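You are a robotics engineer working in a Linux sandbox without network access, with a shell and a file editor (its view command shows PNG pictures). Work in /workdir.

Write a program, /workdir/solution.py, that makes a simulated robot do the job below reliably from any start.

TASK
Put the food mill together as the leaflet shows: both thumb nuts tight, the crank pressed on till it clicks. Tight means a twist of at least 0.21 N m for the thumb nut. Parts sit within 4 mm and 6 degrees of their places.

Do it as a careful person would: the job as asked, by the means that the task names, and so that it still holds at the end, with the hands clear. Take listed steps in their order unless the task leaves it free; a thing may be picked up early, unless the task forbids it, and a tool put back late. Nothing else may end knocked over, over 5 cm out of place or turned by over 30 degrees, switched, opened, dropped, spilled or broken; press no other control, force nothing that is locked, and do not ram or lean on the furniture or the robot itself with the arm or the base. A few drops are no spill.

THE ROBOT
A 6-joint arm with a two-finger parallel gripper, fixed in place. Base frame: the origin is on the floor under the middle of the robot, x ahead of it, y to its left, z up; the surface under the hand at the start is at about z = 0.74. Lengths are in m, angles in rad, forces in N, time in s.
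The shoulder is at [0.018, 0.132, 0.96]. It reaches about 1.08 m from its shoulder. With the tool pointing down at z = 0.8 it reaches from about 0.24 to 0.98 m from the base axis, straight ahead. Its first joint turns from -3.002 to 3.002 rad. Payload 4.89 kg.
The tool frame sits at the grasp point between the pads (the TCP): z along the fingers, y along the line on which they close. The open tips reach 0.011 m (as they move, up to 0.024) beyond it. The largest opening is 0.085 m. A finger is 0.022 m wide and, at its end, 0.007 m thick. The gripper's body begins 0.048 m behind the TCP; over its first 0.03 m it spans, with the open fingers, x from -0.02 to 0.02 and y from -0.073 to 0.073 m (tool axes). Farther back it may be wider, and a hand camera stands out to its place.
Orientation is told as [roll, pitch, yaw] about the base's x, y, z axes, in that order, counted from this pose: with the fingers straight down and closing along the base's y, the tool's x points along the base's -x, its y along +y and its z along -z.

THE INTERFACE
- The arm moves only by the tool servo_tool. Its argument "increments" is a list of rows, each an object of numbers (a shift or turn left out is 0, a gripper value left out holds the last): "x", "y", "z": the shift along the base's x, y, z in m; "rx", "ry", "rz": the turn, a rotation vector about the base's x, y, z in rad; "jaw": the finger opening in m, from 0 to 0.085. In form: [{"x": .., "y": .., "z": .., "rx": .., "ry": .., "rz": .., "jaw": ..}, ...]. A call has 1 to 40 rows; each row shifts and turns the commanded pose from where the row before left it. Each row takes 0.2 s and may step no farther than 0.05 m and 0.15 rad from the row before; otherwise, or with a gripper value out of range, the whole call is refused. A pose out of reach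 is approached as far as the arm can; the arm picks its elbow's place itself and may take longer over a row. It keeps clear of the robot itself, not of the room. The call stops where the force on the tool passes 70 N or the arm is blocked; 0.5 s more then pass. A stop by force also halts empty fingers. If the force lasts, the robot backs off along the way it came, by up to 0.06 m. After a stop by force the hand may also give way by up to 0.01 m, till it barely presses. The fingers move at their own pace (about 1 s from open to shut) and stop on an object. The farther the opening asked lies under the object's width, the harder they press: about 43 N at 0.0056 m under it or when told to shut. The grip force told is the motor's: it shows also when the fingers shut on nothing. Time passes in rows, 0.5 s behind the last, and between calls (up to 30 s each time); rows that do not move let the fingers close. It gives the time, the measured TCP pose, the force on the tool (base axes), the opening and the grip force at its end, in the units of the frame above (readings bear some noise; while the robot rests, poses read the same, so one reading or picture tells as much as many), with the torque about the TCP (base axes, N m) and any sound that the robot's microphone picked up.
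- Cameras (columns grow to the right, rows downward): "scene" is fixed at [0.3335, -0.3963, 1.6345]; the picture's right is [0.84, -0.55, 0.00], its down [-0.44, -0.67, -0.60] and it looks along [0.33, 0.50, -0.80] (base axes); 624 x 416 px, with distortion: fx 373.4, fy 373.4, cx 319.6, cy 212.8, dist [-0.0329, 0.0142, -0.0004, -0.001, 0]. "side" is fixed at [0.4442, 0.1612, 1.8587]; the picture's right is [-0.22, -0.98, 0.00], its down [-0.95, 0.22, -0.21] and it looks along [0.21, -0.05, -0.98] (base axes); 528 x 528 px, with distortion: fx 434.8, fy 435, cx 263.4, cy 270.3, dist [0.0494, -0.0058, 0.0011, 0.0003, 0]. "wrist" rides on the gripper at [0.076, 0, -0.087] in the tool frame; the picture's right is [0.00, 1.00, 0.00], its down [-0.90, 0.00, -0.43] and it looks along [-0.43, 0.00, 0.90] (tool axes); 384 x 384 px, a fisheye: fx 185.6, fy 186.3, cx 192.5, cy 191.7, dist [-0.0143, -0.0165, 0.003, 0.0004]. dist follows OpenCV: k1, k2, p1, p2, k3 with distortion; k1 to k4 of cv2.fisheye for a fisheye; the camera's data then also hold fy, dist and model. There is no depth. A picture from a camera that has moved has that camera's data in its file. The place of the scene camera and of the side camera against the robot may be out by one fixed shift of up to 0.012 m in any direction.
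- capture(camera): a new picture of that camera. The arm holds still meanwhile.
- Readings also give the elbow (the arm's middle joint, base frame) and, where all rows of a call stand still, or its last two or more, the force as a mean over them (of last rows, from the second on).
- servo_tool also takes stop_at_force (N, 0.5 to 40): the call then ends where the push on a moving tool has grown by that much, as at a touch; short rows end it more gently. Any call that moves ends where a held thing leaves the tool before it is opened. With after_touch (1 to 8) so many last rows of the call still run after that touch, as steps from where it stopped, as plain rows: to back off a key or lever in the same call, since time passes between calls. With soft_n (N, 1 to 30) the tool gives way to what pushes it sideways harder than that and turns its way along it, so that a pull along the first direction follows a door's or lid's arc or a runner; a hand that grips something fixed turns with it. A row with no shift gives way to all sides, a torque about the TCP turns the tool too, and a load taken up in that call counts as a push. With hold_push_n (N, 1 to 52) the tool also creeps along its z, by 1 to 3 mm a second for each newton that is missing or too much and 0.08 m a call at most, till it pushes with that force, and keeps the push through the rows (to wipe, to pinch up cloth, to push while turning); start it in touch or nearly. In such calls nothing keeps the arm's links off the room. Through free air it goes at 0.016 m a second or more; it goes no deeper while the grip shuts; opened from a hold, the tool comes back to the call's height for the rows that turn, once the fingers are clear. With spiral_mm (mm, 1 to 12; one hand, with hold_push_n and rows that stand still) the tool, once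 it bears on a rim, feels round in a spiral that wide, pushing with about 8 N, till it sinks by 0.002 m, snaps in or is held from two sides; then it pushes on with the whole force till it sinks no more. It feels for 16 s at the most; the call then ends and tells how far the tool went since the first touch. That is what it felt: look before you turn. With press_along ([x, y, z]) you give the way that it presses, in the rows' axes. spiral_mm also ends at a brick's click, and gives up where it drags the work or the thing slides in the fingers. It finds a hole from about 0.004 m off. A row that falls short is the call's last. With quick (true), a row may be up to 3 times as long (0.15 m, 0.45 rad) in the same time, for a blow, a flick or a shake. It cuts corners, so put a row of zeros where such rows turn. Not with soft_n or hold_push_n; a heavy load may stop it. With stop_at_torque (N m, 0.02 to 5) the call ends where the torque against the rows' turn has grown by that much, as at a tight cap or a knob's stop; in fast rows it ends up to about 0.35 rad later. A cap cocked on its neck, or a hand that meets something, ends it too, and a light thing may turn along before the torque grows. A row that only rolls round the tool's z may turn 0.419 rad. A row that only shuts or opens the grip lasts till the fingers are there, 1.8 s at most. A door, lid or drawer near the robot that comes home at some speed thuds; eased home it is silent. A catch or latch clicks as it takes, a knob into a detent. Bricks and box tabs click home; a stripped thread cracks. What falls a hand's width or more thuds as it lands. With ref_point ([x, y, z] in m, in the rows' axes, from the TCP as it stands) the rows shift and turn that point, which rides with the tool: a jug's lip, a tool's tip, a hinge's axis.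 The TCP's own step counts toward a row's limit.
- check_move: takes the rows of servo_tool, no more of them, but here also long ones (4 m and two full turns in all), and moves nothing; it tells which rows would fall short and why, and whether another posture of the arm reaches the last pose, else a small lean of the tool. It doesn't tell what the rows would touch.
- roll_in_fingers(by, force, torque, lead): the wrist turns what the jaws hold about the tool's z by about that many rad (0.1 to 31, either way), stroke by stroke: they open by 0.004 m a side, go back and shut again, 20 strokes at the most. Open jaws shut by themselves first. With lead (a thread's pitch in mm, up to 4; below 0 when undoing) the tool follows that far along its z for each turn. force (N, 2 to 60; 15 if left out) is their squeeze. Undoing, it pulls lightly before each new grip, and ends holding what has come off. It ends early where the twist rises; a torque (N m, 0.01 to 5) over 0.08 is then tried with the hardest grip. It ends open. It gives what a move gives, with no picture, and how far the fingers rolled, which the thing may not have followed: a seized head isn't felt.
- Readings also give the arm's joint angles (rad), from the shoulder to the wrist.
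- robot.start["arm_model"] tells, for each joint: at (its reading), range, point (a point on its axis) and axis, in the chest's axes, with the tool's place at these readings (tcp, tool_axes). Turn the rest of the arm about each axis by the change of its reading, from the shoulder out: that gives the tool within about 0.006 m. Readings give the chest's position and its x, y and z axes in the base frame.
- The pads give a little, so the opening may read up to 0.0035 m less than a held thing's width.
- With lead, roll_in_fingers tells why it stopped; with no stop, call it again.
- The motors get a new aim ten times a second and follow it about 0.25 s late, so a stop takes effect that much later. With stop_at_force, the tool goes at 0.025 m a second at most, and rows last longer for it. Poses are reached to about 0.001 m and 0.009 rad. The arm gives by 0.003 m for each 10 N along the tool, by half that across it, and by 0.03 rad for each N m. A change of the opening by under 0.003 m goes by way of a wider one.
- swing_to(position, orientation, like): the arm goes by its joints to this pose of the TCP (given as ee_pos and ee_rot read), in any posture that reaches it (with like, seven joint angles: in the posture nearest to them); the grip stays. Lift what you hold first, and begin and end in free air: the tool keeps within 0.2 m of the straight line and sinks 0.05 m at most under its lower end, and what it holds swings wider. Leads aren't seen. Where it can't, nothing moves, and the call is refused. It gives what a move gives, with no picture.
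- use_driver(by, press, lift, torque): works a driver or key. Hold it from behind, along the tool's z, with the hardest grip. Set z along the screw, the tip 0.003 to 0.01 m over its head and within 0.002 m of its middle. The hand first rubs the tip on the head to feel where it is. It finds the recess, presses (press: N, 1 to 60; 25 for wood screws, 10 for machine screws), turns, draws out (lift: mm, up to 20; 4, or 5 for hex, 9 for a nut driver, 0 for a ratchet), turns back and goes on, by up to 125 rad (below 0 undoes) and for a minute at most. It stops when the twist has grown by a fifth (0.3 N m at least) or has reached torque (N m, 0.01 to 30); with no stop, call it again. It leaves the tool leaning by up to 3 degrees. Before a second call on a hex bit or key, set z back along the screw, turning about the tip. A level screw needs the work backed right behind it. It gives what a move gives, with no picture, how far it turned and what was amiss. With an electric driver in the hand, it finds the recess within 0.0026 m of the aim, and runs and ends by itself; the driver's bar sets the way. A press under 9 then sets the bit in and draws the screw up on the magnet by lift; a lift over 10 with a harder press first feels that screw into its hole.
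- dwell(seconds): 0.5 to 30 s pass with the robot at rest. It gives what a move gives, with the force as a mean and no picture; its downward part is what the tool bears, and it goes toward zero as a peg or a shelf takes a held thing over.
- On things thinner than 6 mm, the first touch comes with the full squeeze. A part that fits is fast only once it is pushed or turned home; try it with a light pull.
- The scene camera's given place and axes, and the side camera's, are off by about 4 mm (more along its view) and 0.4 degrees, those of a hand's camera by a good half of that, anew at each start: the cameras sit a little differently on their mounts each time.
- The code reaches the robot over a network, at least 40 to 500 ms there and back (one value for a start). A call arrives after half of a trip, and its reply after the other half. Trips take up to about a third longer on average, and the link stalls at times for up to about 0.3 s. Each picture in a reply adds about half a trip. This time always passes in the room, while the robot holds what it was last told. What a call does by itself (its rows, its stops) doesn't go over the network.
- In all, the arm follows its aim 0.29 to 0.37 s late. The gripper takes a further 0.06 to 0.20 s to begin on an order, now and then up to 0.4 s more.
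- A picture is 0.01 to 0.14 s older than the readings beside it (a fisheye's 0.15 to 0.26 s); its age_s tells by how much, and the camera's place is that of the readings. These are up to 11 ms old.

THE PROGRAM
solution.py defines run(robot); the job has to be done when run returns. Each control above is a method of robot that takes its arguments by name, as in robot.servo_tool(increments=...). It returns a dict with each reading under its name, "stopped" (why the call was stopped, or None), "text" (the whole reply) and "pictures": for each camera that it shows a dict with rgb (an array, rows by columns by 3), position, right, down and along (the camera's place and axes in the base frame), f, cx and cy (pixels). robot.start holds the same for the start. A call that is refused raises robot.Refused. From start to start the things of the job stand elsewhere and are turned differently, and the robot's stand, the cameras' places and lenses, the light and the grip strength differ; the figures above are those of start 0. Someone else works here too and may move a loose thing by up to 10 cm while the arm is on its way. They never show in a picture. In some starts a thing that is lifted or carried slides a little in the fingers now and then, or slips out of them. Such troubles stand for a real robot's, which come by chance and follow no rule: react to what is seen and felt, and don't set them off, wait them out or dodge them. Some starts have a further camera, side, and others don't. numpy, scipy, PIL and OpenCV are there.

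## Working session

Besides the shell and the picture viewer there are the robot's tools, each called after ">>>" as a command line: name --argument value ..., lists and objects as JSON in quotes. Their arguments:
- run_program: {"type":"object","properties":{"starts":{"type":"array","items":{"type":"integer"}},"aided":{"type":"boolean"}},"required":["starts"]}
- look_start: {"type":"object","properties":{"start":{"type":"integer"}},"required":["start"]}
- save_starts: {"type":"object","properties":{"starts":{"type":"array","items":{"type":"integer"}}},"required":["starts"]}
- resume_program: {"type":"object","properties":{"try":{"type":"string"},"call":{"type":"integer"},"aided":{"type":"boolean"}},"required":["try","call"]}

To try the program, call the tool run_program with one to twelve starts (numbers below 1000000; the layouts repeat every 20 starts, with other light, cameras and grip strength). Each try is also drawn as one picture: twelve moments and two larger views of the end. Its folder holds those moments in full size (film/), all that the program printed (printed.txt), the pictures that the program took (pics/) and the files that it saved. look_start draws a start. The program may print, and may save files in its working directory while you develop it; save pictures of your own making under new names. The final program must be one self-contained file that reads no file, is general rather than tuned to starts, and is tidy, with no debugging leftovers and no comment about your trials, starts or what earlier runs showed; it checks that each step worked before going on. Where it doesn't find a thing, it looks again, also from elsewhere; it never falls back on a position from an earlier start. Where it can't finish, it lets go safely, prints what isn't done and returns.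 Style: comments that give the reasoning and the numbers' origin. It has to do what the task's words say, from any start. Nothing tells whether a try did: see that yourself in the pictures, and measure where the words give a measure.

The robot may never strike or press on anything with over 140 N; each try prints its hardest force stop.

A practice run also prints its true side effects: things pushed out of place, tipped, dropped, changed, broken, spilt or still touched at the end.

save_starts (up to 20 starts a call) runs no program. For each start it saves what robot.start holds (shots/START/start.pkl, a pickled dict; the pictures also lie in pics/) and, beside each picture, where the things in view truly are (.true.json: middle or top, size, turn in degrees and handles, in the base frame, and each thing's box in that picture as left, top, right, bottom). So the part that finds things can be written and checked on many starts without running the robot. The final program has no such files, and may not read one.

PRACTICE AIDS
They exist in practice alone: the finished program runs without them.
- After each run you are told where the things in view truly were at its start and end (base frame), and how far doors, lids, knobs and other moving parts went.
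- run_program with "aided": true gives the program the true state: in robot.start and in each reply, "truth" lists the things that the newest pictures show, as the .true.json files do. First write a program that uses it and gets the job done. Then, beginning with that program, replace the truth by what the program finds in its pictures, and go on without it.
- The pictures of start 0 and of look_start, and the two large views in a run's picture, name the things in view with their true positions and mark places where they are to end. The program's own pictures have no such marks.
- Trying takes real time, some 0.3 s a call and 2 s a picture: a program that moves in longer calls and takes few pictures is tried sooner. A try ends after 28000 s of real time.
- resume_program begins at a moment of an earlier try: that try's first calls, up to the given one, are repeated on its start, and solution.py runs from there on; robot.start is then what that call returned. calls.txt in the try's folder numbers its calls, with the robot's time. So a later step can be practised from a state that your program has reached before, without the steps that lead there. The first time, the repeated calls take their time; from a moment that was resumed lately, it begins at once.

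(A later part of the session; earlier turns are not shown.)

```bash
cd /workdir && cat src/60_bench.py src/65_eyes.py
```

```text
# --------------------------------------------------------------- the table

# Heights over the table: of a board, of the other things that have no model, and of the tallest part.
BOARD, CLUTTER, TALLEST = 0.011, 0.055, 0.17
# From the first height the hand camera shows a quarter of the table; under the second the wrist clears the shelf.
OVERVIEW, CEILING = 0.24, 0.34
HEADROOM = 0.022
# The table stands in a corner, with walls at least 0.21 m behind the leaflet's foot and 0.67 m to its left.
BACK_WALL, LEFT_WALL, RIGHT_END = 0.19, 0.65, -0.72
HOUSING = 0.065
# A true match agrees by 0.6 or more, the best chance match by under 0.5. A shape as large
# as the stand, or one that is tried at a single place, hardly reaches 0.25 by chance.
PRESENT, LIKELY, SURE = 0.3, 0.42, 0.5


class Thing:
    def __init__(self, kind):
        self.kind, self.name, self.shape = kind, kind.name, kind.shape
        self.at = None       # its pose, while it is loose and its place is known
        self.seated = None   # its pose on the stand, once it is part of the mill
        self.misses = []     # poses of the hand at which it could not be gripped
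        self.needed = PRESENT if kind is STAND else SURE   # the agreement at which it counts as found

    @property
    def centre(self):
        return apply(self.at, self.shape.centre)

    @property
    def skin(self):
        return apply(self.at, self.shape.skin)


class Bench:
    """Knows where things are, and moves the hand about among them.

    The mill begins as the bare stand; each part that is put on becomes a piece of its shape.
    """

    def __init__(self, robot):
        self.arm = Arm(robot)
        self.level = 0.74
        self.leaflet, self.mill = Thing(LEAFLET), Thing(STAND)
        self.mill.seated = pose()
        self.parts = [Thing(kind) for kind in (BOWL, HOPPER, DISC, ROTOR, BAR, NUT, NUT, CRANK)]
        self.fittings = np.zeros((0, 3))   # points on the boards and the dish
        self.free_spots = []               # (middle, radius) of flat places to set a part down on
        self.held = self.hold = None       # the part in the fingers, and its pose in the tool frame

    @property
    def table(self):
        """The table's frame, on the floor under the leaflet, which stands at its back and about in its middle."""
        return raised(self.leaflet.at, -self.leaflet.at[2, 3])

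    def placed(self, but=None):
        return [thing for thing in [self.leaflet, self.mill] + self.parts
                if thing.at is not None and thing not in (self.held, but)]

    def obstacles(self, but=None):
        return np.vstack([np.zeros((0, 3))] + [thing.skin for thing in self.placed(but)])

    def taken(self, thing, at):
        """Whether a thing at this pose would be where another one is: in its very skin, or pierced by it."""
        shape = thing.shape
        for other in self.placed(but=thing):
            if norm(other.centre - apply(at, shape.centre)) < other.shape.radius + shape.radius:
                relative = inverse(other.at) @ at
                distances, nearest = other.shape.tree.query(apply(relative, shape.skin), distance_upper_bound=3 * MM)
                close = distances < np.inf
                alike = (other.shape.skin_normals[nearest[close]] @ relative[:3, :3] * shape.skin_normals[close]).sum(1) > 0
                inside = shape.depths(apply(inverse(relative), other.shape.skin)) > 2.5 * MM
                if alike.sum() > 0.25 * len(close) or inside.sum() > 0.01 * len(close):
                    return True
        return False

    def off_walls(self, points, room):
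        """Which points keep so much room from the walls, as far as those are known."""
        if self.leaflet.at is None:
            return np.ones(len(points), bool)
        x, y, _ = apply(inverse(self.table), points).T
        return (x + room < BACK_WALL) & (y + room < LEFT_WALL) & (y - room > RIGHT_END)

    def housings(self, hand):
        """The middles of the wrist's three housings; None if the hand is out of reach or too near a wall."""
        angles = self.arm.solve(hand) if hand[2, 3] < self.level + CEILING else None
        if angles is None:
            return None
        wrist = np.vstack([self.arm.forward(angles)[2][3:5], apply(hand, Z * -0.242)])
        camera_and_palm = apply(hand, [(0.04, 0, -0.1), (0, 0, -0.04)])
        return wrist if self.off_walls(np.vstack([wrist, camera_and_palm]), HOUSING).all() else None

    def clearance(self, hand, opening, points):
        """The least gap between the hand and the points or the table; below 0 if the arm can't be there."""
        wrist = self.housings(hand)
        if wrist is None:
            return -1.0
        heights = apply(hand, box_corners(hand_boxes(opening)))[..., 2] - self.level
        # Only the pads and their backings may go lower than a board.
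        return min(heights.min(), heights[4:].min() - BOARD, room_round(hand, opening, points),
                   wrist[:, 2].min() - self.level - CLUTTER - HOUSING,
                   norm(points - wrist[:, None]).min(initial=1) - HOUSING)

    def relief(self, floor=CLUTTER):
        """A map of the heights of all things, in cells of 1 cm."""
        points, tops = self.obstacles(), np.full((300, 300), self.level + floor)
        np.maximum.at(tops, cells(points), points[:, 2])
        return tops

    def rise(self, hand, relief, berth=0.02):
        """How far a pose must rise for the hand and its load to be over everything within the berth."""
        corners = box_corners(hand_boxes(self.arm.opening if self.held else OPEN))
        body = ((corners[:, None] + corners[:, :, None]) / 2).reshape(-1, 3)
        if self.held:
            body = np.vstack([body, apply(self.hold, self.held.shape.skin[::5])])
        body, wrist = apply(hand, body), self.housings(hand)
        if wrist is not None:
            underside = HOUSING * unit(lattice(1.5, 1, (-0.6,)))
            body = np.vstack([body, *(wrist[:, None] + underside)])
        tops = ndimage.maximum_filter(relief, 1 + 2 * round(berth / 0.01))
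        return max(0, (tops[cells(body)] + HEADROOM - body[:, 2]).max())

    def within_reach(self, hand, relief):
        """The pose, lifted over what is there and drawn in (or out) till the arm can be there; else None."""
        way = self.arm.outward(hand[:3, 3]) * np.sign(0.55 - norm(hand[:2, 3] - self.arm.base[:2]))
        for shift in np.arange(0, 0.25, 0.02):
            tried = pose(way * shift) @ hand
            tried = raised(tried, self.rise(tried, relief, 0.03))
            if self.housings(tried) is not None:
                return tried
        return None

    def crosses_mill(self, path):
        """Whether a load would pass over the mill for nothing. What fell in under the bar could not be got out."""
        if not self.held:
            return False
        distances = norm((np.array(path) @ self.hold - self.mill.at)[:, :2, 3])
        return distances.min() < min(0.08, distances[[0, -1]].min() - 0.01)

    def route(self, target):
        """A way that rises once and sinks once; bowed where that keeps it lower, in reach or off the mill."""
        arm, options = self.arm, []
        way = arm.sweep(target)
        unfound = self.mill.at is None or any(part.at is None and part.seated is None for part in self.parts)
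        relief = self.relief(TALLEST if unfound and gap(arm.aim, target)[0] > 0.22 else CLUTTER)
        for bow, bearing in ((0, 0), (0.06, 180), (0.12, 180), (0.2, 180), (0.08, 0), (0.18, 90), (0.18, -90)):
            path = [pose(turn(Z * bearing * DEG) @ arm.outward(hand[:3, 3]) * bow * np.sin(share)) @ hand
                    for hand, share in zip(way, np.linspace(0, np.pi, len(way)))]
            places = np.array([hand[:3, 3] for hand in path])
            # Away from its ends the way keeps 10 cm off, as things may have been moved that far.
            berths = 0.02 + 0.4 * norm(places[:, None, :2] - places[[0, -1], :2]).min(1).clip(0, 0.2)
            needed = places[:, 2] + [self.rise(hand, relief, berth) for hand, berth in zip(path, berths)]
            tops = np.minimum(np.maximum.accumulate(needed), np.maximum.accumulate(needed[::-1])[::-1])
            path = [raised(hand, up) for hand, up in zip(path, tops - places[:, 2])]
            faults = sum(self.housings(hand) is None for hand in path) + 0.2 * self.crosses_mill(path)
            options.append((faults + tops.max() + 0.4 * bow, path))
            if not faults and tops.max() < places[[0, -1], 2].max() + 0.03:
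                break
        path = min(options, key=lambda option: option[0])[1]
        return [arm.aim] + [hand for hand in path if self.housings(hand) is not None] + [target]

    def travel(self, target, jaw=None):
        path = self.route(target)
        rows = [hand for a, b in zip(path, path[1:]) if sum(gap(a, b)) > 1e-5 for hand in straight(a, b, 0.048)]
        if not self.arm.follow(rows, jaw=jaw, rest=REST):
            raise Setback('the arm stopped on its way')


def cells(points):
    return tuple(np.round(points[:, :2] / 0.01 + 150).astype(int).clip(0, 299).T)


# ----------------------------------------------------------------- looking

class Eyes(Bench):
    """Finds things with the hand camera."""

    def __init__(self, robot):
        super().__init__(robot)
        # Each survey is taken from slightly other places, and so sees behind other things.
        self.staggers = itertools.cycle((0, 0.05, -0.08, 0.09, -0.04))

    def look(self):
        """A picture of the hand camera that knows what the hand holds."""
        view = self.arm.look()
        if self.held:
            view.load = [(self.held.shape, self.arm.pose @ self.hold)]
        return view

    def look_from(self, hands):
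        """Pictures from those of the poses that the arm can come near to."""
        views = []
        for hand in hands:
            hand = self.within_reach(hand, self.relief())
            if hand is not None:
                self.travel(hand, jaw=None if self.held else OPEN)
                views.append(self.look())
        if not views:
            raise Setback('no place to look from is within reach')
        return views

    def find_table(self):
        """Finds the leaflet, which gives the table's frame."""
        arm = self.arm
        views = [View(arm.robot.start['pictures']['scene'])]
        # The scene camera is aimed at the work, so it tells roughly in which direction to look.
        eye, along = views[0].eye, views[0].frame[:3, 2]
        ahead = arm.outward(eye + along * (self.level - eye[2]) / along[2])
        tiles = lattice(1.2, TILE, (self.level,))
        tiles = tiles[(tiles @ ahead > 0.45) & (norm(tiles[:, :2]) < 1.15)] + arm.base
        facing = LEAFLET.usual[LEAFLET.usual[:, :, 0] @ ahead > np.cos(50 * DEG)]
        for bearing in (0, -25, 25, None):
            for score, at in self.leads(self.leaflet, facing, tiles, views, 20):
                if score > (PRESENT if bearing is None else LIKELY):
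                    self.leaflet.at = at
                    return
            if bearing is not None:
                lookout = arm.base + turn(Z * bearing * DEG) @ ahead * 0.45 + Z * (self.level + OVERVIEW)
                views = self.look_from([arm.upright(lookout)]) + [arm.look('scene')]
        raise Setback('the leaflet is not to be seen')

    def survey(self):
        """Pictures of the whole table, in two rows that keep well away from the walls at its ends."""
        spots = [(-0.27, y) for y in (0.3, 0.07, -0.16, -0.39)] + [(-0.05, y) for y in (-0.39, -0.18, 0.05, 0.28)]
        if apply(inverse(self.table), self.arm.aim[:3, 3])[1] < 0:
            spots = spots[3::-1] + spots[:3:-1]
        stagger = next(self.staggers)
        lookouts = apply(self.table, [(x - abs(stagger), y + stagger, self.level + OVERVIEW) for x, y in spots])
        views = self.look_from([self.arm.upright(lookout) for lookout in lookouts])
        self.leaflet.at = fit(LEAFLET.shape, self.leaflet.at, views, (12, 8, 6, 4, 3, 2, 1), LEVEL)
        # The leaflet's drawings must not be taken for the parts.
        for view in views:
            view.cover(apply(self.leaflet.at, LEAFLET.shape.corners))
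        return views

    def table_tiles(self):
        """Places all over the table, at a height between its top and that of the boards."""
        tiles = lattice(0.6, TILE, (self.level + BOARD / 2,))
        return apply(self.table, tiles[(tiles[:, 0] > -0.58) & (tiles[:, 0] < BACK_WALL)])

    def leads(self, thing, rotations, tiles, views, tries=50):
        """(agreement, pose) matches for a thing, the best first, where no other thing is."""
        found = []
        for view in views:
            view.screens = []
        for score, at in search(thing.shape, rotations, tiles, views, tries, FREE if thing in self.parts else LEVEL):
            skin = apply(at, thing.shape.skin)
            if skin[:, 2].min() > self.level - 0.03 and self.off_walls(skin, HOUSING).any() and not self.taken(thing, at):
                # Things of the job are seldom where the downward hand can't reach them.
                far = thing in self.parts and norm((at[:3, 3] - self.arm.base)[:2]) > 0.98
                found.append((score * (0.85 if far else 1), at))
        return sorted(found, key=lambda lead: -lead[0])

    def take_stock(self):
        """Surveys the table, notes the likely place of everything, and calibrates the hand camera."""
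        if self.leaflet.at is None:
            self.find_table()
        things = [self.mill] + self.parts
        for thing in things:
            thing.at = None
        views = self.survey()
        for thing in things:
            for score, at in self.leads(thing, thing.kind.usual, self.table_tiles(), views)[:1]:
                note(thing.name, score, at[:3, 3])
                if score > (PRESENT if thing is self.mill else LIKELY):
                    thing.at = at
        if self.mill.at is None:
            raise Setback('the stand is not to be seen')
        self.calibrate(views)
        self.find_fittings(views)

    def calibrate(self, far_views):
        """Finds how the hand camera sits on its mount, from pictures of the stand all round."""
        stand, centre = self.mill, self.mill.centre
        views = self.look_from([self.arm.upright(centre, yaw * DEG) @ spin(Y * lean * DEG) @ pose((-0.03, 0, -0.14))
                                for yaw, lean in ((-140, 15), (-70, -15), (0, -20), (70, 20), (140, -15))])
        if not self.find_near(stand, centre, views):
            raise Setback('the stand is no longer there')
        unmoved = norm((stand.centre - centre)[:2]) < 8 * MM
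        stand.at = fit_mount(stand.shape, stand.at, views + far_views if unmoved else views)
        note('mount', self.arm.mount[:3, 3], turn_vector(self.arm.mount[:3, :3]), 'stand', stand.at[:3, 3], unmoved, [round(edge_agreement(stand.shape, stand.at, [view]), 2) for view in views])
        if min(edge_agreement(stand.shape, stand.at, [view]) for view in views) < PRESENT:
            self.arm.mount = np.eye(4)
            raise Setback('the pictures of the stand do not agree')
        self.level = stand.at[2, 3]

    def find_fittings(self, views):
        """Notes the two boards, the pegs on one of them and the dish, which can all be in the fingers' way.

        The other board is a flat place to set things down on.
        """
        found = []
        for kind in (PLANK, PLANK, DISH):
            tiles = [tile - Z * BOARD / 2 for tile in self.table_tiles()
                     if all(norm(tile - at[:3, 3]) > 0.15 for _, at in found)]
            found += [(kind.shape, at) for score, at in search(kind.shape, kind.usual, tiles, views, 20, SLIDING)[:1]
                      if score > PRESENT]
        racks = [at @ spin(Z * flip) for shape, at in found if shape is PLANK.shape for flip in (0, np.pi)]
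        racks.sort(key=lambda at: edge_agreement(PEGS, at, nearest_views(views, at[:3, 3], 4)))
        note('fittings', len(found), [round(edge_agreement(PEGS, at, nearest_views(views, at[:3, 3], 4)), 2) for at in racks], [at[:2, 3] for at in racks[-1:]], [round(heading(at[:3, 0]) / DEG) for at in racks[-1:]])
        found += [(PEGS, at) for at in racks[-1:]]
        for plain in [at for at in racks if gap(at, racks[-1])[0] > 0.15][:1]:
            self.free_spots = [(apply(plain, spot), 0.14 - abs(spot).max()) for spot in lattice(0.105, 0.07, (0.01,))]
        self.fittings = np.vstack([self.fittings] + [apply(at, shape.skin) for shape, at in found])

    def views_round(self, centre, radius, yaw=0.0):
        """Three close pictures of a place from different sides, with the hand turned about as yaw says.

        The camera is 76 mm from the TCP; the fingers hide nothing that lies right under it.
        """
        side, relief, options = 0.06 + 0.3 * radius, self.relief(), []
        for tried in np.arange(-135, 136, 45) * DEG:
            over = self.arm.upright(centre + Z * (0.07 + 0.5 * radius), tried)
            wanted = [over @ pose((x - 0.075, y, 0)) for x, y in ((0, side), (side, 0), (0, -side))]
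            hands = [self.within_reach(hand, relief) for hand in wanted]
            shifts = sum(1 if b is None else gap(a, b)[0] for a, b in zip(wanted, hands))
            options.append((shifts + 0.01 * abs(tried - yaw), wanted))
        hands = min(options, key=lambda option: option[0])[1]
        nearer_first = gap(self.arm.aim, hands[0])[0] < gap(self.arm.aim, hands[2])[0]
        return self.look_from(hands if nearer_first else hands[::-1])

    def screened(self, views, thing, centre):
        """The views, told of the other things near a place, which may hide a part of this one."""
        for view in views:
            view.screens = [(other.shape, other.at) for other in self.placed(but=thing)
                            if norm(other.centre - centre) < other.shape.radius + 0.12]
        return views

    def find_near(self, thing, centre, views):
        """Looks for a thing, in any attitude, within 18 cm of a place. Tells whether it is found."""
        leads, kind = [(0, pose())], thing.kind
        for half, tries in ((TILE, 16), (3 * TILE, 40)):
            tiles = lattice(half, TILE) + (*centre[:2], self.level + BOARD / 2)
            if thing is not self.mill:
                # Over the stand, a part may have come to lie at any height.
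                over = tiles[(abs(apply(inverse(self.mill.at), tiles)[:, :2]) < (0.13, 0.09)).all(1)]
                tiles = np.vstack([tiles] + [over + Z * height for height in np.arange(0.015, TALLEST, 0.015)])
            poses = [at for _, at in self.leads(thing, kind.anyhow, tiles, views, tries)[:8]]
            poses += [fit(thing.shape, other, views, (2, 1.5, 1, 1)) for at in poses[:3] for other in kind.lookalikes(at)]
            leads += [(kind.odds(at) * agreement(thing.shape, at, self.screened(views, thing, at[:3, 3])), at)
                      for at in poses]
            note('  near', thing.name, [(round(s, 2), at[:3, 3].round(4).tolist(), round(tilt_of(at) / DEG)) for s, at in sorted(leads[1:], key=lambda l: -l[0])[:2]])
            score, at = max(leads, key=lambda lead: lead[0])
            score /= kind.odds(at)
            if score > thing.needed + 0.1:
                break
        if score > thing.needed:
            thing.at = at
        return score > thing.needed

    def likely_places(self, thing):
        """Where to look for a thing: twice at its last place, then at the best matches of new surveys."""
        if thing.at is not None:
            yield from [thing.centre] * 2
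        tried = []
        for most in (3, 7):
            for _, at in self.leads(thing, thing.kind.anyhow, self.table_tiles(), self.survey(), 80):
                centre = apply(at, thing.shape.centre)
                if len(tried) < most and all(norm(centre - other) > 0.05 for other in tried):
                    tried.append(centre)
                    yield centre

    def locate(self, thing):
        """Measures a thing's pose from close by, and gives the pictures."""
        for centre, yaw in zip(self.likely_places(thing), itertools.cycle((0, 90 * DEG, -90 * DEG))):
            for _ in range(3):
                views = self.views_round(centre, thing.shape.radius, yaw)
                if not self.find_near(thing, centre, views):
                    break
                if norm(thing.centre - centre) < 0.03:
                    return views
                centre = thing.centre
            if thing is not self.mill:
                thing.at = None
        # It may lie half hidden or mirror its surroundings, so the next search asks a little less.
        thing.needed -= 0.04 * (thing.needed > LIKELY)
        raise Setback(f'the {thing.name} is not to be seen')
```

```bash
cd /workdir && cat src/70_hands.py; cat dev/spy.py; tail -3 solution.py
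```

```text
# ---------------------------------------------------------------- handling

# The last stretch to a part, which is gone slowly and ends at a touch.
HOVER = 0.055
STEEPEST = 65 * DEG
UPRIGHT, ON_ITS_SIDE, AS_IT_LIES = range(3)


class Hands(Eyes):
    """Picks parts up and sets them down."""

    def __init__(self, robot):
        super().__init__(robot)
        self.grasp = self.picked_at = None

    def crowding(self, hand, opening):
        """A cost for fingers at a board, a peg or the dish. It bars nothing, as a slow touch does no harm."""
        near = self.fittings[norm(self.fittings - hand[:3, 3]) < 0.08]
        return 3 * np.clip(0.7 - room_round(hand, opening, near) / (3 * MM), 0, 1.5)

    def effort(self, hands, opening, points):
        """A cost for passing through these poses: tight gaps, a lean and a wound-up wrist count against them."""
        room, lean = 1.0, angle_between(hands[0][:3, 2], -Z)
        for hand in hands:
            room = min(room, self.clearance(hand, opening, points)) if lean < STEEPEST else 0
            if room < 1 * MM:
                return np.inf
        return 0.015 / (room + 0.002) + self.crowding(hands[0], opening) + lean + 0.3 * abs(self.arm.solve(hands[0])[5])

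    def grasps_for(self, part):
        """The (cost, grasp) pairs that can be reached where the part lies, the best first."""
        points, options = self.obstacles(), []
        misses = [miss @ spin(Z * flip) for miss in part.misses for flip in (0, np.pi)]
        for grasp in part.kind.grasps:
            hand = part.at @ grasp.start
            cost = self.effort([hand @ pose(Z * -back) for back in (0, 0.03, HOVER)], grasp.opening, points)
            if cost < np.inf:
                # Whatever stopped the fingers once would stop a like grasp too.
                cost += sum(3 * np.exp(-norm(np.divide(gap(hand, miss), (0.04, 0.7))) ** 2) for miss in misses)
                options.append((cost + grasp.cost + self.crowding(hand, grasp.width), grasp))
        return sorted(options, key=lambda option: option[0])

    def best_place(self, part, places, hold, opening, limit=np.inf):
        """The least cost under the limit, and its place (else None), for setting down a part held thus."""
        points, best = self.obstacles(but=part), (limit, None)
        for place in places:
            hand = place @ inverse(hold)
            if angle_between(hand[:3, 2], -Z) < best[0]:
                way = [hand, hand @ pose(Z * -HOVER), raised(hand, 0.04), raised(hand, 0.08)]
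                best = min(best, (self.effort(way, opening, points), place), key=lambda option: option[0])
        return best

    def best_grasp(self, part, options, places, least):
        """The cost, and the grasp (None if none costs under least), that best suits one of the places too."""
        best = None
        for cost, grasp in options:
            more, place = self.best_place(part, places, inverse(grasp.hand), grasp.opening, least - cost)
            if place is not None:
                least, best = cost + more, grasp
        note('  grasp', least, best and part.kind.grasps.index(best), best and round(angle_between((part.at @ best.hand)[:3, 2], -Z) / DEG))
        return least, best

    def attitudes(self, part, spot, how):
        """Rotations for a part on a spot. On its side, its top must not point away, or no hand could lean to it."""
        if how == UPRIGHT:
            return part.kind.standing
        if how == AS_IT_LIES:
            return lying((0, 0, 12)) @ part.at[:3, :3]
        rolled = turn(Y * 90 * DEG) @ lying((0, 0, 12))
        heights = np.ptp(part.shape.corners @ rolled[:, 2].T, axis=0)
        return [turn(Z * (heading(self.arm.base - spot) + off * DEG)) @ flat
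                for off in (0, -45, 45, -90, 90) for flat in rolled[heights < heights.min() + 2 * MM]]

    def spare_places(self, part, how):
        """Poses for a part on the flat spots where nothing lies now; short of one, where it lay itself."""
        shape, points, places = part.shape, self.obstacles(but=part), []
        spots = [spot for spot, radius in self.free_spots
                 if shape.radius < min(radius, norm((points - spot)[:, :2]).min() - 0.02)]
        for spot in spots or [np.r_[part.centre[:2], part.skin[:, 2].min()]]:
            for rotation in self.attitudes(part, spot, how):
                # A leaning finger may touch down up to 4 mm before the part does.
                foot = rotation @ shape.centre * (1, 1, 0) + Z * ((shape.corners @ rotation[2]).min() - 4 * MM)
                places.append(pose(spot - foot, rotation))
        return places

    def recheck(self, part, views):
        """Adds a picture from where the hand is, which must still show the part in its place."""
        views += self.screened([self.look()], part, part.centre)
        at = fit(part.shape, part.at, views, (2, 1.5, 1, 1))
        note('  hover', at[:3, 3], round(tilt_of(at) / DEG, 1), round(edge_agreement(part.shape, at, views[-1:]), 2), mark(part, at, self))
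        if edge_agreement(part.shape, at, views[-1:]) < PRESENT:
            raise Setback(f'the {part.name} is no longer where it was')
        part.at = at

    def pick(self, part, grasp, views):
        arm, self.grasp = self.arm, grasp
        self.travel(part.at @ grasp.start @ pose(Z * -HOVER), jaw=grasp.opening)
        part.misses.append(part.at @ grasp.start)
        self.recheck(part, views)
        hand = part.at @ grasp.start
        if not arm.feel(hand, 4, 0.03):
            arm.move(arm.aim @ pose(Z * -1.2 * MM), rest=REST)
        self.recheck(part, views)
        # A shallow grip is put up with only when others have failed.
        if gap(arm.aim, hand)[0] > min(1 + 2 * len(part.misses), 8) * MM:
            raise Setback(f'the fingers met something at the {part.name}')
        arm.grip(0)
        self.held, self.picked_at = part, arm.aim
        self.hold = inverse(grasp.hand) @ grasp.start @ inverse(arm.pose) @ part.at
        self.hold[1, 3] -= apply(self.hold, grasp.tips)[1]
        self.check_grip()
        arm.feel(raised(arm.aim, 0.035), 12)
        if gap(arm.aim, self.picked_at)[0] < 0.01:
            self.let_go()
            raise Setback(f'the {part.name} does not lift')
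        self.regard()
        part.misses.clear()

    def gripping(self):
        """Whether the opening suits the held part; the pads give by up to 3.5 mm."""
        return abs(self.arm.opening - self.grasp.width) < min(4 * MM, 0.65 * self.grasp.width)

    def check_grip(self):
        if not self.gripping():
            raise Setback(f'the {self.held.name} is not in the fingers as it should be')

    def regard(self):
        """Measures how the part sits in the fingers, and gives the picture."""
        self.check_grip()
        view, shape, hand = self.look(), self.held.shape, self.arm.pose
        count, pivot = int(np.clip(5 * shape.radius / MM, 90, 600)), hand @ pose(Z * 0.015)
        before = hand @ self.hold

        def merit(at):
            # One picture leaves some freedom; the part is taken to have moved no more than it shows.
            moved = inverse(pivot) @ at @ inverse(before) @ pivot
            doubt = norm(moved[:3, 3] * (20, 20, 10)) + 0.6 * gap(pose(), moved)[1]
            return edge_agreement(shape, at, [view], count) - min(0.15, doubt)

        def fitted(at):
            return fit(shape, at, [view], (4, 3, 2, 2, 1.5, 1, 1), PINCHED, count, pivot)

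        def best_of(slides):
            fits = [fitted(pivot @ pose((x * MM, 0, z * MM), turn(Y * angle * DEG)) @ inverse(pivot) @ before)
                    for x, z, angle in slides]
            return max(before, *fits, key=merit)

        down_x, _, down_z = -hand[2, :3]
        best = best_of([(0, 0, -3), (0, 0, 3)] + [(way * down_x, way * down_z, 0) for way in (0, 4, 8, 12)])
        wide = merit(best) < SURE
        if merit(best) < SURE:
            far = best_of(itertools.product((-6, 0, 6), (-3, 2, 7), (-24, -16, -9, -4, 0, 4, 9, 16, 24)))
            best = max(best, fitted(far), key=merit)
        note('  hold', (1e3 * apply(inverse(pivot) @ best @ inverse(before), pivot[:3, 3])).round(1), (hand[:3, :3].T @ turn_vector(best[:3, :3] @ before[:3, :3].T) / DEG).round(1), 'edge %.2f -> %.2f' % (merit(before), edge_agreement(shape, best, [view], count)), 'WIDE' * int(wide), mark(self.held, best, self))
        self.hold = inverse(hand) @ best
        view.load = [(shape, best)]
        return view

    def let_go(self):
        arm, part = self.arm, self.held
        part.at, self.held = arm.pose @ self.hold, None
        arm.grip(self.grasp.opening)
        arm.feel(arm.aim @ pose(Z * -0.045), 8, 0.03)

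    def put_aside(self, how=UPRIGHT):
        """Sets the held part on a free spot, or else puts it back where it was taken from."""
        part, hand = self.held, self.picked_at
        _, place = self.best_place(part, self.spare_places(part, how), self.hold, self.grasp.opening)
        if place is not None:
            hand = place @ inverse(self.hold)
        self.travel(raised(hand, 0.035))
        self.check_grip()
        self.arm.feel(raised(hand, -0.015), 3, 2 * MM)
        self.let_go()

    def back_off(self):
        """After a setback: notes where a lost part should lie, and draws the hand clear."""
        arm, part = self.arm, self.held
        arm.follow([], rest=2 * REST)
        if part and not self.gripping():
            part.at, self.held = arm.pose @ self.hold, None
            part.at = raised(part.at, self.level - part.skin[:, 2].min())
            arm.grip(max(self.grasp.opening, arm.opening + 0.01))
        arm.feel(raised(arm.aim, HOVER) if self.held else arm.aim @ pose(Z * -HOVER), 12, 0.03)

import pickle as _pk, time as _time, traceback as _tb
np.set_printoptions(precision=4, suppress=True, linewidth=200, legacy='1.25')
_USUAL = ('time_s', 'ee_pos', 'ee_rot', 'wrist_force', 'ft_torque', 'grip_width', 'grasp_force', 'joint angles', 'elbow', 'joints allow', 'chest ', 'taken', 'mean force')
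_log = open('log.txt', 'w')
import builtins as _b
def log(*a): _b.print(*a, file=_log, flush=True)
print = log
class Spy:
    def __init__(s, robot):
        s.r = robot; s.start = robot.start; s.Refused = robot.Refused; s.last = robot.start; s.n = 0; s.shots = []; s.tag = ''
    def __getattr__(s, name):
        def call(**kw):
            d = getattr(s.r, name)(**kw); s.n += 1
            if 'ee_pos' in d: s.last = d
            for c, p in d['pictures'].items():
                l = s.last
                s.shots.append(dict(p, cam=c, n=s.n, tag=s.tag, p=np.array(l['ee_pos']), R=Rotation.from_euler('xyz', l['ee_rot']).as_matrix() @ FINGERS_DOWN, jaw=l['grip_width'], truth=d.get('truth')))
            a = {k: v for k, v in kw.items() if k != 'increments'}
            if 'increments' in kw:
                a['n'] = len(kw['increments']); a['d'] = [round(sum(r.get(k, 0) for r in kw['increments']) * 1e3, 1) for k in 'xyz']
                if 'jaw' in kw['increments'][0]: a['jaw'] = round(kw['increments'][0]['jaw'], 4)
            log(f'#{s.n}', name[:5], a, *([d['time_s'], d['ee_pos'], 'F', d['wrist_force'], d.get('mean force', ''), 'T', d['ft_torque'], 'w', d['grip_width'], d['grasp_force']] if 'ee_pos' in d else []),
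                ' | '.join(l for l in d['text'].split('\n') if not l.startswith(_USUAL)))
            return d
        return call
_run = run
def run(robot):
    global SPY
    SPY = Spy(robot); t = _time.process_time()
    try: _run(SPY)
    except BaseException: log(_tb.format_exc()); _b.print('EXC', _tb.format_exc().splitlines()[-1])
    finally:
        _pk.dump(SPY.shots, open('shots.pkl', 'wb')); log('cpu', _time.process_time() - t)
note = log
def mark(thing, at, b):
    L = [(thing.name, at)] + ([(p.name, at @ p.seated) for p in b.parts if p.seated is not None] if thing is b.mill else [])
    SPY.shots[-1].setdefault('fits', []).extend(L); SPY.shots[-1]['mount'] = b.arm.mount.copy(); return ''
def dump(b):
    T = [b.leaflet, b.mill] + b.parts
    _pk.dump(dict(mount=b.arm.mount, level=b.level, table=b.table, things=[(t.at, t.seated) for t in T], aim=b.arm.aim, start=SPY.start, spots=b.free_spots, fittings=b.fittings), open(f'state{SPY.n}.pkl', 'wb')); return f'STATE {SPY.n}'
def resume(path, call=None, near=None):
    """makes the program go on from a dumped state"""
    d = _pk.load(open(path, 'rb')); init = Job.__init__; put = Job.put_on
    def make(b, robot):
        now = robot.start; robot.start = d['start']; init(b, robot); b.arm.read(now); b.arm.aim = d['aim']; b.arm.readings = 8
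        b.arm.mount = d['mount']; b.level = d['level']; b.free_spots = d['spots']; b.fittings = d.get('fittings', b.fittings); robot.n = int(path.split('state')[-1][:-4])
        for t, (at, seated) in zip([b.leaflet, b.mill] + b.parts, d['things']):
            t.at, t.seated = at, seated
            if seated is not None and t is not b.mill: b.mill.shape = joined([(b.mill.shape, pose()), (t.shape, seated)])
        if call: b.arm.reset_aim(); robot.n = call
        if near: [p for p in b.parts if p.seated is None][0].at = pose(near)
        b.free_spots = [q if isinstance(q, tuple) else (q, .13 if k == 4 else .07) for k, q in enumerate(b.free_spots)]
    Job.__init__ = make; Job.take_stock = lambda *a: None; Job.put_on = lambda b, p, s: p.seated is None and put(b, p, s)
def drops(names, p=1.0, lo=0.1, hi=0.85):
    """practice: lets each of these parts fall once on its way to the mill"""
    follow, bring, rng, done, due = Arm.follow, Job.bring, np.random.default_rng(), set(), []
    def b(job, seat):
        if job.held.name in names and id(job.held) not in done:
            done.add(id(job.held))
            if rng.random() < p: due.append(rng.uniform(lo, hi))
        return bring(job, seat)
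    def f(arm, poses, **kw):
        if not due or len(poses) < 3: return follow(arm, poses, **kw)
        follow(arm, poses[:max(1, int(due.pop() * len(poses)))]); log('FORCED DROP', arm.pose[:3, 3])
        follow(arm, [], jaw=arm.opening + 0.02, rest=2); follow(arm, [], jaw=0, rest=2); return False
    Job.bring, Arm.follow = b, f
def resume_any(cases):
    """picks the case whose logged time at that call is nearest to the robot's"""
    global run
    inner = run
    def run(robot):
        import glob, re
        def when(c):
            l = [l for l in open(f'/workdir/runs/{c[0]}/log.txt') if l.startswith((f'#{c[1]} servo', f'#{c[1] - 1} servo'))][-1]
            return float(l.split('} ')[1].split()[0])
        c = min(cases, key=lambda c: abs(when(c) - robot.start['time_s']))
        f = max((f for f in glob.glob(f'/workdir/runs/{c[0]}/state*.pkl') if int(f.split('state')[-1][:-4]) <= c[1]), key=lambda f: int(f.split('state')[-1][:-4]))
        resume(f, c[1], c[2]); inner(robot)
def flip_disc():
    """practice: lays the disc upside down once"""
    fetch, done = Job.fetch, []
    def f(job, part, seat, views):
        if part.kind is DISC and not done:
            done.append(1); keep = DISC.grasps, DISC.standing
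            DISC.grasps = pinch_grasps((0, 0, 14), 5, 20, range(0, 360, 20), (-45, 45)); DISC.standing = lying(*[(100, b, 12) for b in range(10, 360, 20)])
            _, g = job.best_grasp(part, job.grasps_for(part)[:6], job.spare_places(part, UPRIGHT), np.inf)
            job.pick(part, g, views); job.put_aside(); DISC.grasps, DISC.standing = keep
            raise Setback('flipped for practice')
        return fetch(job, part, seat, views)
    Job.fetch = f
def only_one(attempts=5):
    put, persist = Job.put_on, Job.persist
    def f(job, part, seat):
        put(job, part, seat); raise SystemExit('one part is enough')
    Job.put_on = f; Job.persist = lambda job, step, n: persist(job, step, attempts)
def ears_first():
    fetch, done = Job.fetch, []
    def f(job, part, seat, views):
        if part.kind is HOPPER and not done:
            done.append(1)
            _, g = job.best_grasp(part, [o for o in job.grasps_for(part) if HOPPER.grasps.index(o[1]) > 7], job.spare_places(part, UPRIGHT), np.inf)
            job.pick(part, g, views); job.put_aside()
            raise Setback('by its ear for practice')
        return fetch(job, part, seat, views)
    Job.fetch = f
def flip_hopper():
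    fetch, done = Job.fetch, []
    def f(job, part, seat, views):
        if part.kind is HOPPER and not done:
            done.append(1); keep = HOPPER.standing; HOPPER.standing = lying((145, 90, 12), (145, -90, 12))
            _, g = job.best_grasp(part, [o for o in job.grasps_for(part) if 64 > HOPPER.grasps.index(o[1]) > 7], job.spare_places(part, UPRIGHT), np.inf)
            job.pick(part, g, views); job.put_aside(); HOPPER.standing = keep
            raise Setback('flipped for practice')
        return fetch(job, part, seat, views)
    Job.fetch = f
        return fetch(job, part, seat, views)
    Job.fetch = f
only_one(3); resume_any([('043_start161',134,(0.616,-0.119,0.74)),('043_start169',130,(0.521,-0.043,0.74)),('043_start166',130,(0.47,-0.072,0.75)),('043_start178',214,(0.673,-0.194,0.75))])
```

```bash
cd /workdir && cat src/80_job.py
```

```text
# -------------------------------------------------------------- assembling

# The studs are M8.
PITCH = 1.25
# Twists: the task's; that plus twice the scatter of a mean of six readings; and where to stop, to spare the thread.
TIGHT, SURELY_TIGHT, FIRM = 0.21, 0.28, 0.45


class Seat:
    """Where a part belongs on the stand, and how it gets there (all given in mm).

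    gates are the (hole, thing, peg) triples that must meet on the way: a hole is a
    point of the part, a peg one of the other thing, and play the room between them.
    A part that is fastened stops proud of its place till then. One that is not
    guided could lie off the middle. shove is a last push along the stand.
    """

    def __init__(self, middle, gates=(), play=1.0, yaws=range(0, 360, 20), guided=True, fasten=None, proud=0, shove=0):
        self.middle, self.play, self.proud, self.shove = np.multiply(middle, MM), play * MM, proud * MM, shove * MM
        self.places = [pose(self.middle, turn(Z * yaw * DEG)) for yaw in yaws]
        self.gates = [(np.multiply(hole, MM), thing, np.multiply(peg, MM)) for hole, thing, peg in gates]
        self.guided, self.fasten = guided, fasten


class Job(Hands):
    """Puts the parts on the stand."""

    def seats(self):
        """The seats in the leaflet's order. The heights are those of the parts stacked on the stand's plate."""
        _, _, disc, rotor = self.parts[:4]
        origin, posts, lengthwise = (0, 0, 0), (-POST_X, POST_X), (0, 180)
        shaft = [(origin, rotor, (0, 0, SHAFT_TOP))]

        def studs(height):
            return [((x, 0, height), self.mill, (x, 0, STUD_TOP)) for x in posts]

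        return [Seat((0, 0, 14), guided=False),
                Seat((0, 0, 70), studs(EAR_HEIGHT), yaws=lengthwise),
                Seat((0, 0, 74.5), guided=False),
                Seat((0, 0, 79), [(origin, disc, (0, 0, BOSS_TOP))], 0.8, guided=False),
                # The crank's weight will lean the shaft toward its knob, so the bar's play is taken up the other way.
                Seat((0, 0, 135), shaft + studs(0), yaws=lengthwise, shove=-3),
                *(Seat((x, 0, 145), [(origin, self.mill, (x, 0, STUD_TOP))], 0.7, fasten=self.tighten, proud=7.5)
                  for x in posts),
                Seat((0, 0, 164.5), shaft, 0.8, (0,), fasten=self.press, proud=4)]

    def places(self, seat):
        return [self.mill.at @ place for place in seat.places]

    def on_seat(self, part, seat, proud):
        """Whether a part sits in its place, or up to proud over it, with some of the task's 4 mm and 6 degrees to spare."""
        off = apply(inverse(self.mill.at), part.at[:3, 3]) - seat.middle
        # The lean of a part as small as a nut can't be told so closely; its stud keeps it upright.
        upright = tilt_of(part.at) < max(4.5 * DEG, 3 * MM / part.shape.radius)
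        return upright and norm(off[:2]) < (3.8 if seat.guided else 2.8) * MM and -3 * MM < off[2] < proud + 3 * MM

    def fetch(self, part, seat, views):
        """Picks a part up so that it can be put on.

        Where that is awkward, it is first stood up on a free spot, or laid on its side, or at
        least moved there. Such a detour counts as much as a very tight grasp, and more each time.
        """
        for detour in (5, 10, 20):
            options, aside = self.grasps_for(part), None
            cost, grasp = self.best_grasp(part, options, self.places(seat), np.inf)
            for how, extra in ((UPRIGHT, detour), (ON_ITS_SIDE, 1.5 * detour), (AS_IT_LIES, 3 * detour)):
                cost, better = self.best_grasp(part, options, self.spare_places(part, how), cost - extra)
                if better:
                    grasp, aside = better, how
            if grasp is None:
                break
            self.pick(part, grasp, views)
            if aside is None:
                return
            self.put_aside(aside)
            views = self.locate(part)
        raise Setback(f'the {part.name} cannot be gripped as it lies')

    def sight_mill(self, views):
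        """Corrects the place of the mill; looks for it if it has been moved."""
        mill = self.mill
        at = fit(mill.shape, mill.at, self.screened(views, mill, mill.centre), (3, 2, 1.5, 1, 1), SLIDING, 900)
        old, new = (edge_agreement(mill.shape, tried, views, 900) for tried in (mill.at, at))
        note('  mill', len(views), (1e3 * (at[:3, 3] - mill.at[:3, 3])).round(1), round(heading((at @ inverse(mill.at))[:3, 0]) / DEG, 2), 'edge %.2f from %.2f' % (new, old), mark(mill, at, self))
        if new < PRESENT:
            self.locate(mill)
            raise Setback('the stand was not where it had been')
        # A single picture, half filled by the hand's load, is followed only as far as it matches better.
        mill.at = at if len(views) > 1 else between(mill.at, at, np.clip(3 * (1 - old / new), 0, 1))

    def pairs(self, seat, place):
        """The holes, and the pegs that meet them, in the frame of the part at its place."""
        holes = np.array([hole for hole, _, _ in seat.gates])
        pegs = np.array([apply(inverse(place) @ self.mill.at @ thing.seated, peg) for _, thing, peg in seat.gates])
        return holes[abs(holes[:, 0] - pegs[:, :1]).argmin(1)], pegs

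    def bring(self, seat):
        """Carries the part over the mill, and down to 9 mm over the first thing it will meet. Gives its place."""
        part, mill = self.held, self.mill
        _, place = self.best_place(part, self.places(seat), self.hold, self.grasp.opening)
        if place is None:
            self.put_aside()
            raise Setback(f'the {part.name} had to be gripped anew')
        low = 9 * MM
        if seat.gates:
            holes, pegs = self.pairs(seat, place)
            low += (pegs - holes)[:, 2].max()
        high = max(low + 0.02, mill.skin[:, 2].max() + HEADROOM - place[2, 3])
        on_mill = inverse(mill.at) @ place
        self.travel(raised(place, high) @ inverse(self.hold))
        self.sight_mill([self.regard()])
        if not self.arm.feel(raised(mill.at @ on_mill, low) @ inverse(self.hold), 4, 0.03):
            raise Setback(f'the {part.name} met something over its place')
        self.sight_mill([self.regard()])
        return mill.at @ on_mill

    def thread(self, seat, place):
        """Feels the holes over their pegs, with light touches from above.

        Many guesses are kept of what the pictures got wrong (x, y, yaw). Each touch
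        rules some out, and the next try suits the most that are left. A part with
        two outer holes is held 2 degrees aslant, so that they go on one by one.
        """
        arm = self.arm
        holes, pegs = self.pairs(seat, place)
        middle, long = holes.mean(0), len(holes) > 1
        slant = pose(middle) @ spin(Y * 2 * DEG * np.sign(self.hold[0, 0]) * long) @ pose(-middle)
        heights = (pegs - apply(slant, holes))[:, 2]
        order = np.argsort(-heights)
        holes, pegs, heights = holes[order], pegs[order], heights[order]
        # The robot's own spiral comes last, as its 8 N can drag the stand, and only
        # for a part that is held at its hole: any other would be levered out of true.
        spiral = norm(holes - self.grasp.tips).max() < 0.02

        guesses = np.random.default_rng(0).standard_t(4, (2000, 3)) * (0.7 * MM, 0.7 * MM, 0.4 * DEG * long)
        guesses[0] = 0
        errors = guesses[:, None, :2] + guesses[:, None, 2:] * np.cross(Z, holes)[:, :2]
        suits = np.float32(norm(errors[:400, None] - errors).max(-1) < seat.play)
        odds, guess, gate = np.ones(len(guesses)), guesses[0], 0
        for touch in range(8 if spiral else 25):
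            shift = (pegs[gate] - holes[gate])[:2] - guess[:2]
            hand = place @ pose((*shift, 0), turn(-Z * guess[2])) @ slant @ inverse(self.hold)
            arm.move(raised(hand, heights[gate] + 3 * MM), 0.01, rest=REST)
            if not arm.feel(raised(hand, heights[-1] - 8 * MM), 4 if spiral else 2, MM) and spiral and touch > 3:
                arm.follow([], rest=3, hold_push_n=5, spiral_mm=4, press_along=[0, 0, -1])
                arm.reset_aim()
            self.regard()
            misses = apply(inverse(place) @ arm.pose @ self.hold, holes) - pegs
            note('  peck', (1e3 * misses).round(1).tolist(), (1e3 * guess).round(1))
            if misses[:, 2].max() < -5 * MM:
                arm.move(arm.aim @ self.hold @ inverse(slant) @ inverse(self.hold), MM)
                return
            gate = abs(misses[:, 2]).argmin()
            inside = norm(misses[:, :2] + errors) < seat.play
            odds *= np.where(inside[:, gate], 0.15, 1)
            if long and gate == len(holes) - 1:
                odds *= np.where(inside[:, gate - 1], 1, 0.3)
            guess = guesses[(suits @ odds).argmax()]
        raise Setback(f'the {self.held.name} did not go on')

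    def lower(self, seat, place):
        """Lowers the part till it bears in its place."""
        arm = self.arm

        def off():
            return (arm.pose @ self.hold - place)[:3, 3]

        for force in range(3, 10):
            arm.feel(raised(arm.aim, -off()[2] - 4 * MM), force, 1.5 * MM)
            self.regard()
            note('  down', (1e3 * off()).round(1), round(tilt_of(arm.pose @ self.hold) / DEG, 1), arm.force, arm.torque)
            if off()[2] < seat.proud + force * MM:
                break
            # It binds on a peg: the hand gives way about as far as the arm and the pads are bent.
            arm.move(nudged(arm.aim, arm.aim[:3, 3], np.r_[0.25 * MM * arm.force[:2], MM, 0, 0, 0.03 * arm.torque[2]]))
        else:
            raise Setback(f'the {self.held.name} does not go down')
        for _ in range(4):
            if seat.guided or norm(off()[:2]) < 0.8 * MM:
                break
            arm.feel(pose((place - arm.aim @ self.hold)[:3, 3] * (1, 1, 0) + Z * 0.3 * MM) @ arm.aim, 3)
            note('  centre', (1e3 * off()).round(1))
        if seat.shove:
            arm.move(raised(arm.aim, 1.5 * MM))
            arm.feel(pose(self.mill.at[:3, 0] * seat.shove) @ arm.aim, 2, 0.3 * MM)
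            note('  shove', (1e3 * self.mill.at[:3, :3].T @ off()).round(1), arm.force)
            arm.feel(raised(arm.aim, -3 * MM), 2, 0.5 * MM)

    def inspect(self, part, seat, proud):
        """Checks by sight, with the hand away, that the part sits in its place."""
        views = self.views_round(part.centre, part.shape.radius)
        self.sight_mill(views)
        at = fit(part.shape, part.at, self.screened(views, part, part.centre))
        note('PLACED', part.name, (1e3 * apply(inverse(self.mill.at), at[:3, 3])).round(1), round(tilt_of(at) / DEG, 1), 'edge %.2f' % edge_agreement(part.shape, at, views), mark(part, at, self))
        if edge_agreement(part.shape, at, views) < LIKELY:
            raise Setback(f'the {part.name} is not where it was put')
        part.at = at
        if not self.on_seat(part, seat, proud):
            raise Setback(f'the {part.name} does not sit right')

    def reach_over(self, point, opening):
        """Brings the upright fingers over a point, with room to roll. Gives the pose with their tips at it."""
        points = self.obstacles()
        hands = [self.arm.upright(point + Z * tip_reach(opening), yaw * DEG) for yaw in range(-90, 91, 30)]
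        hand = min(hands, key=lambda hand: self.effort(
            [raised(hand, 0.02) @ spin(Z * roll) for roll in (0, -1, 1)], opening, points))
        self.travel(raised(hand, 0.03), jaw=opening)
        return hand

    def draw_up(self):
        """One slow stroke with the hardest grip, over two of the nut's flats. Gives the greatest twist that it bore.

        Gripping pads make the torque flutter by 0.08 N m, so only means of six readings count.
        """
        arm, twists, greatest = self.arm, [], 0
        arm.move(arm.aim @ spin(Z * -0.7), rest=REST)
        idle = np.mean([arm.twist(0) for _ in range(4)])
        arm.grip(0)
        while len(twists) < 48 and greatest < FIRM:
            twists.append(arm.twist(0.03) - idle)
            greatest = max(greatest, sum(twists[-6:]) / 6)
        arm.grip(0.04)
        note('  twist', round(greatest, 2), len(twists), round(idle, 2), (100 * np.array(twists)).round().astype(int))
        return greatest

    def tighten(self, nut, seat):
        """Spins the nut down, two turns at a time, then draws it up and measures its twist.

        The robot's own stop can come from a single flutter, so it only tells when to begin with that.
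        """
        # The tips start 5.5 mm over the bar, and follow the thread down by 2.5 mm.
        arm, hand = self.arm, self.reach_over(apply(self.mill.at, seat.middle + Z * 5.5 * MM), 0.04)
        twists = [0]
        for _ in range(10):
            if not arm.feel(hand, 5, 0.03):
                raise Setback(f'the fingers met something at the {nut.name}')
            if twists[-1] < TIGHT and arm.roll(4 * np.pi, force=15, torque=TIGHT, lead=PITCH):
                continue
            arm.move(hand)
            twists.append(self.draw_up())
            # A weak grip slips short of the firm twist; a second stroke then gives all that it can.
            if twists[-1] >= FIRM or min(twists[-2:]) > SURELY_TIGHT:
                print(f'The {nut.name} bears {max(twists):.2f} N m.')
                arm.move(raised(arm.aim, 0.04))
                return
        raise Setback(f'the {nut.name} does not get tight')

    def press(self, crank, _seat):
        """Presses on the crank's hub with the shut finger tips, harder each time, till its click is heard."""
        hand = self.reach_over(apply(crank.at, Z * HUB_TOP * MM), 0)
        for force in (15, 25, 40):
            self.arm.feel(raised(hand, -0.04), force, 2 * MM)
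            self.arm.move(raised(hand, 0.02))
            if 'snap' in self.arm.sounds or 'click' in self.arm.sounds:
                return
        raise Setback('the crank does not click')

    def put_on(self, part, seat):
        """Takes one part from wherever it is to its place, and makes it a piece of the mill."""
        if not self.held:
            views = self.locate(part)
            if not self.on_seat(part, seat, seat.proud):
                self.fetch(part, seat, views)
        if self.held:
            place = self.bring(seat)
            if seat.gates:
                self.thread(seat, place)
            self.lower(seat, place)
            self.let_go()
            self.inspect(part, seat, seat.proud)
        if seat.fasten:
            seat.fasten(part, seat)
            part.at = raised(part.at, apply(self.mill.at, seat.middle)[2] - part.at[2, 3])
            self.inspect(part, seat, 0)
        part.seated, part.at = inverse(self.mill.at) @ part.at, None
        self.mill.shape = joined([(self.mill.shape, pose()), (part.shape, part.seated)])

    def persist(self, step, attempts):
        """Tries a step, which is told the number of the attempt, till it works."""
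        for attempt in range(attempts):
            try:
                return step(attempt)
            except (Setback, self.arm.robot.Refused) as setback:
                print(f'Setback: {setback}.')
                self.back_off()
        raise Setback(f'{attempts} attempts have failed')

    def assemble(self):
        self.persist(lambda _: self.take_stock(), 3)
        for part, seat in zip(self.parts, self.seats()):
            def step(attempt):
                if self.held and attempt % 3 == 2:
                    self.put_aside()
                self.put_on(part, seat)

            self.arm.sounds = ''
            note('PART', part.name, dump(self))
            self.persist(step, 20)
            print(f'The {part.name} is on.')

    def withdraw(self):
        """Sets down whatever is in the fingers, and takes the hand up and away from the work."""
        try:
            if self.held:
                self.put_aside()
            if self.mill.at is not None:
                spots = apply(self.table, [(-0.4, y, self.level + OVERVIEW + 0.05) for y in (-0.3, 0.3)])
                self.look_from([self.arm.upright(spots[norm(spots - self.mill.centre).argmax()])])
        except Setback as setback:
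            print(f'The hand could not be taken away: {setback}.')
            if self.held:
                self.arm.feel(raised(self.arm.aim, -CEILING), 3)
                self.let_go()


def run(robot):
    job = Job(robot)
    try:
        job.assemble()
        print('The food mill is together: both thumb nuts are tight and the crank has clicked on.')
    except Setback as setback:
        left = ', '.join(part.name for part in job.parts if part.seated is None)
        print(f'Given up, as {setback}. Not done: {left}.')
    job.withdraw()
```

>>> resume_program --try "043_start178" --call 214

```text
start 178: the program ran to its end; ended at 505 s after 73 calls; force stops 0; side effects: none; picture: runs/049_start178/film.png
truly, at the start (base frame, m): mill stand middle [0.471, 0.083, 0.823], turned -22.0 degrees; pulp bowl middle [0.434, 0.335, 0.772], turned 113.0 degrees; mill hopper middle [0.756, 0.38, 0.782], turned 95.0 degrees; sieve disc middle [0.64, -0.11, 0.757], turned -32.0 degrees; mill rotor middle [0.495, -0.292, 0.799], turned -94.0 degrees; bridge bar middle [0.75, -0.26, 0.769], turned -90.0 degrees; thumb nut middle [0.647, -0.354, 0.758], turned -15.0 degrees; thumb nut middle [0.554, -0.433, 0.748], turned -169.0 degrees; mill crank middle [0.856, -0.28, 0.766], turned -90.0 degrees; mill parts board middle [0.625, -0.26, 0.754], turned -90.0 degrees; food mill leaflet middle [0.92, 0.045, 0.873], turned -90.0 degrees
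truly, at the end (base frame, m): mill stand middle [0.471, 0.083, 0.823], turned -22.0 degrees; pulp bowl middle [0.471, 0.082, 0.78], turned 66.0 degrees; mill hopper middle [0.471, 0.083, 0.842], turned 158.0 degrees; sieve disc middle [0.472, 0.082, 0.823], turned 12.0 degrees; mill rotor middle [0.471, 0.082, 0.869], turned -62.0 degrees; bridge bar middle [0.47, 0.083, 0.88], turned -21.0 degrees; thumb nut middle [0.647, -0.354, 0.758], turned -15.0 degrees; thumb nut middle [0.554, -0.433, 0.748], turned -169.0 degrees; mill crank middle [0.856, -0.28, 0.766], turned -90.0 degrees; bowl board middle [0.625, 0.35, 0.745], turned -90.0 degrees
EXC SystemExit: one part is enough
```

```bash
cd /workdir && cat > dev/final.sh <<'EOF'
#!/bin/bash
cd /workdir; cat src/*.py | grep -v -E '^\s*(note\(|wide = )' > solution.py; python3 -m py_compile solution.py && echo final built
grep -n -i -E 'note\(|mark\(|dump\(|spy|wide\b' solution.py; awk 'length > 120 {print FILENAME": "FNR": "length}' solution.py
python3 -m pyflakes solution.py 2>&1 | head; wc -l solution.py
EOF
chmod +x dev/final.sh; dev/final.sh; cat dev/ed.py; dev/brief.sh runs/049_* | cut -c1-130
```

```text
final built
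335:    """A card 420 mm wide that leans back by 28 degrees, to a height of 265 mm."""
380:        # A leaning finger, 22 mm wide, is drawn back so that its corner goes no lower.
412:    Wide open and leaning by 48 degrees, one finger fits under the rim, and tips it up as the hand shuts.
595:        The limits are log ratios, wide enough for the cameras' colour casts: wood
solution.py: 470: 124
solution.py: 622: 124
solution.py: 1068: 124
solution.py: 1245: 122
solution.py: 1333: 122
solution.py: 1605: 124
python3.13: No module named pyflakes
1870 solution.py
def sub(path, old, new):
    p = '/workdir/src/' + path; s = open(p).read()
    assert s.count(old) == 1, (path, s.count(old), old[:70])
    open(p, 'w').write(s.replace(old, new))
== runs/049_start178
#220 grasp 8.0 15 1
Traceback (most recent call last):
  File "solution.py", line 1917, in run
    try: _run(SPY)
         ~~~~^^^^^
  File "solution.py", line 1881, in run
    job.assemble()
    ~~~~~~~~~~~~^^
  File "solution.py", line 1860, in assemble
    self.persist(step, 20)
    ~~~~~~~~~~~~^^^^^^^^^^
  File "solution.py", line 1982, in <lambda>
    Job.put_on = f; Job.persist = lambda job, step, n: persist(job, step, attempts)
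                                                       ~~~~~~~^^^^^^^^^^^^^^^^^^^^^
  File "solution.py", line 1844, in persist
    return step(attempt)
  File "solution.py", line 1856, in step
    self.put_on(part, seat)
    ~~~~~~~~~~~^^^^^^^^^^^^
  File "solution.py", line 1940, in <lambda>
    Job.__init__ = make; Job.take_stock = lambda *a: None; Job.put_on = lambda b, p, s: p.seated is None and put(b, p, s)
                                                                                                             ~~~^^^^^^^^^
  File "solution.py", line 1981, in f
    put(job, part, seat); raise SystemExit('one part is enough')
                          ^^^^^^^^^^^^^^^^^^^^^^^^^^^^^^^^^^^^^^
SystemExit: one part is enough
```

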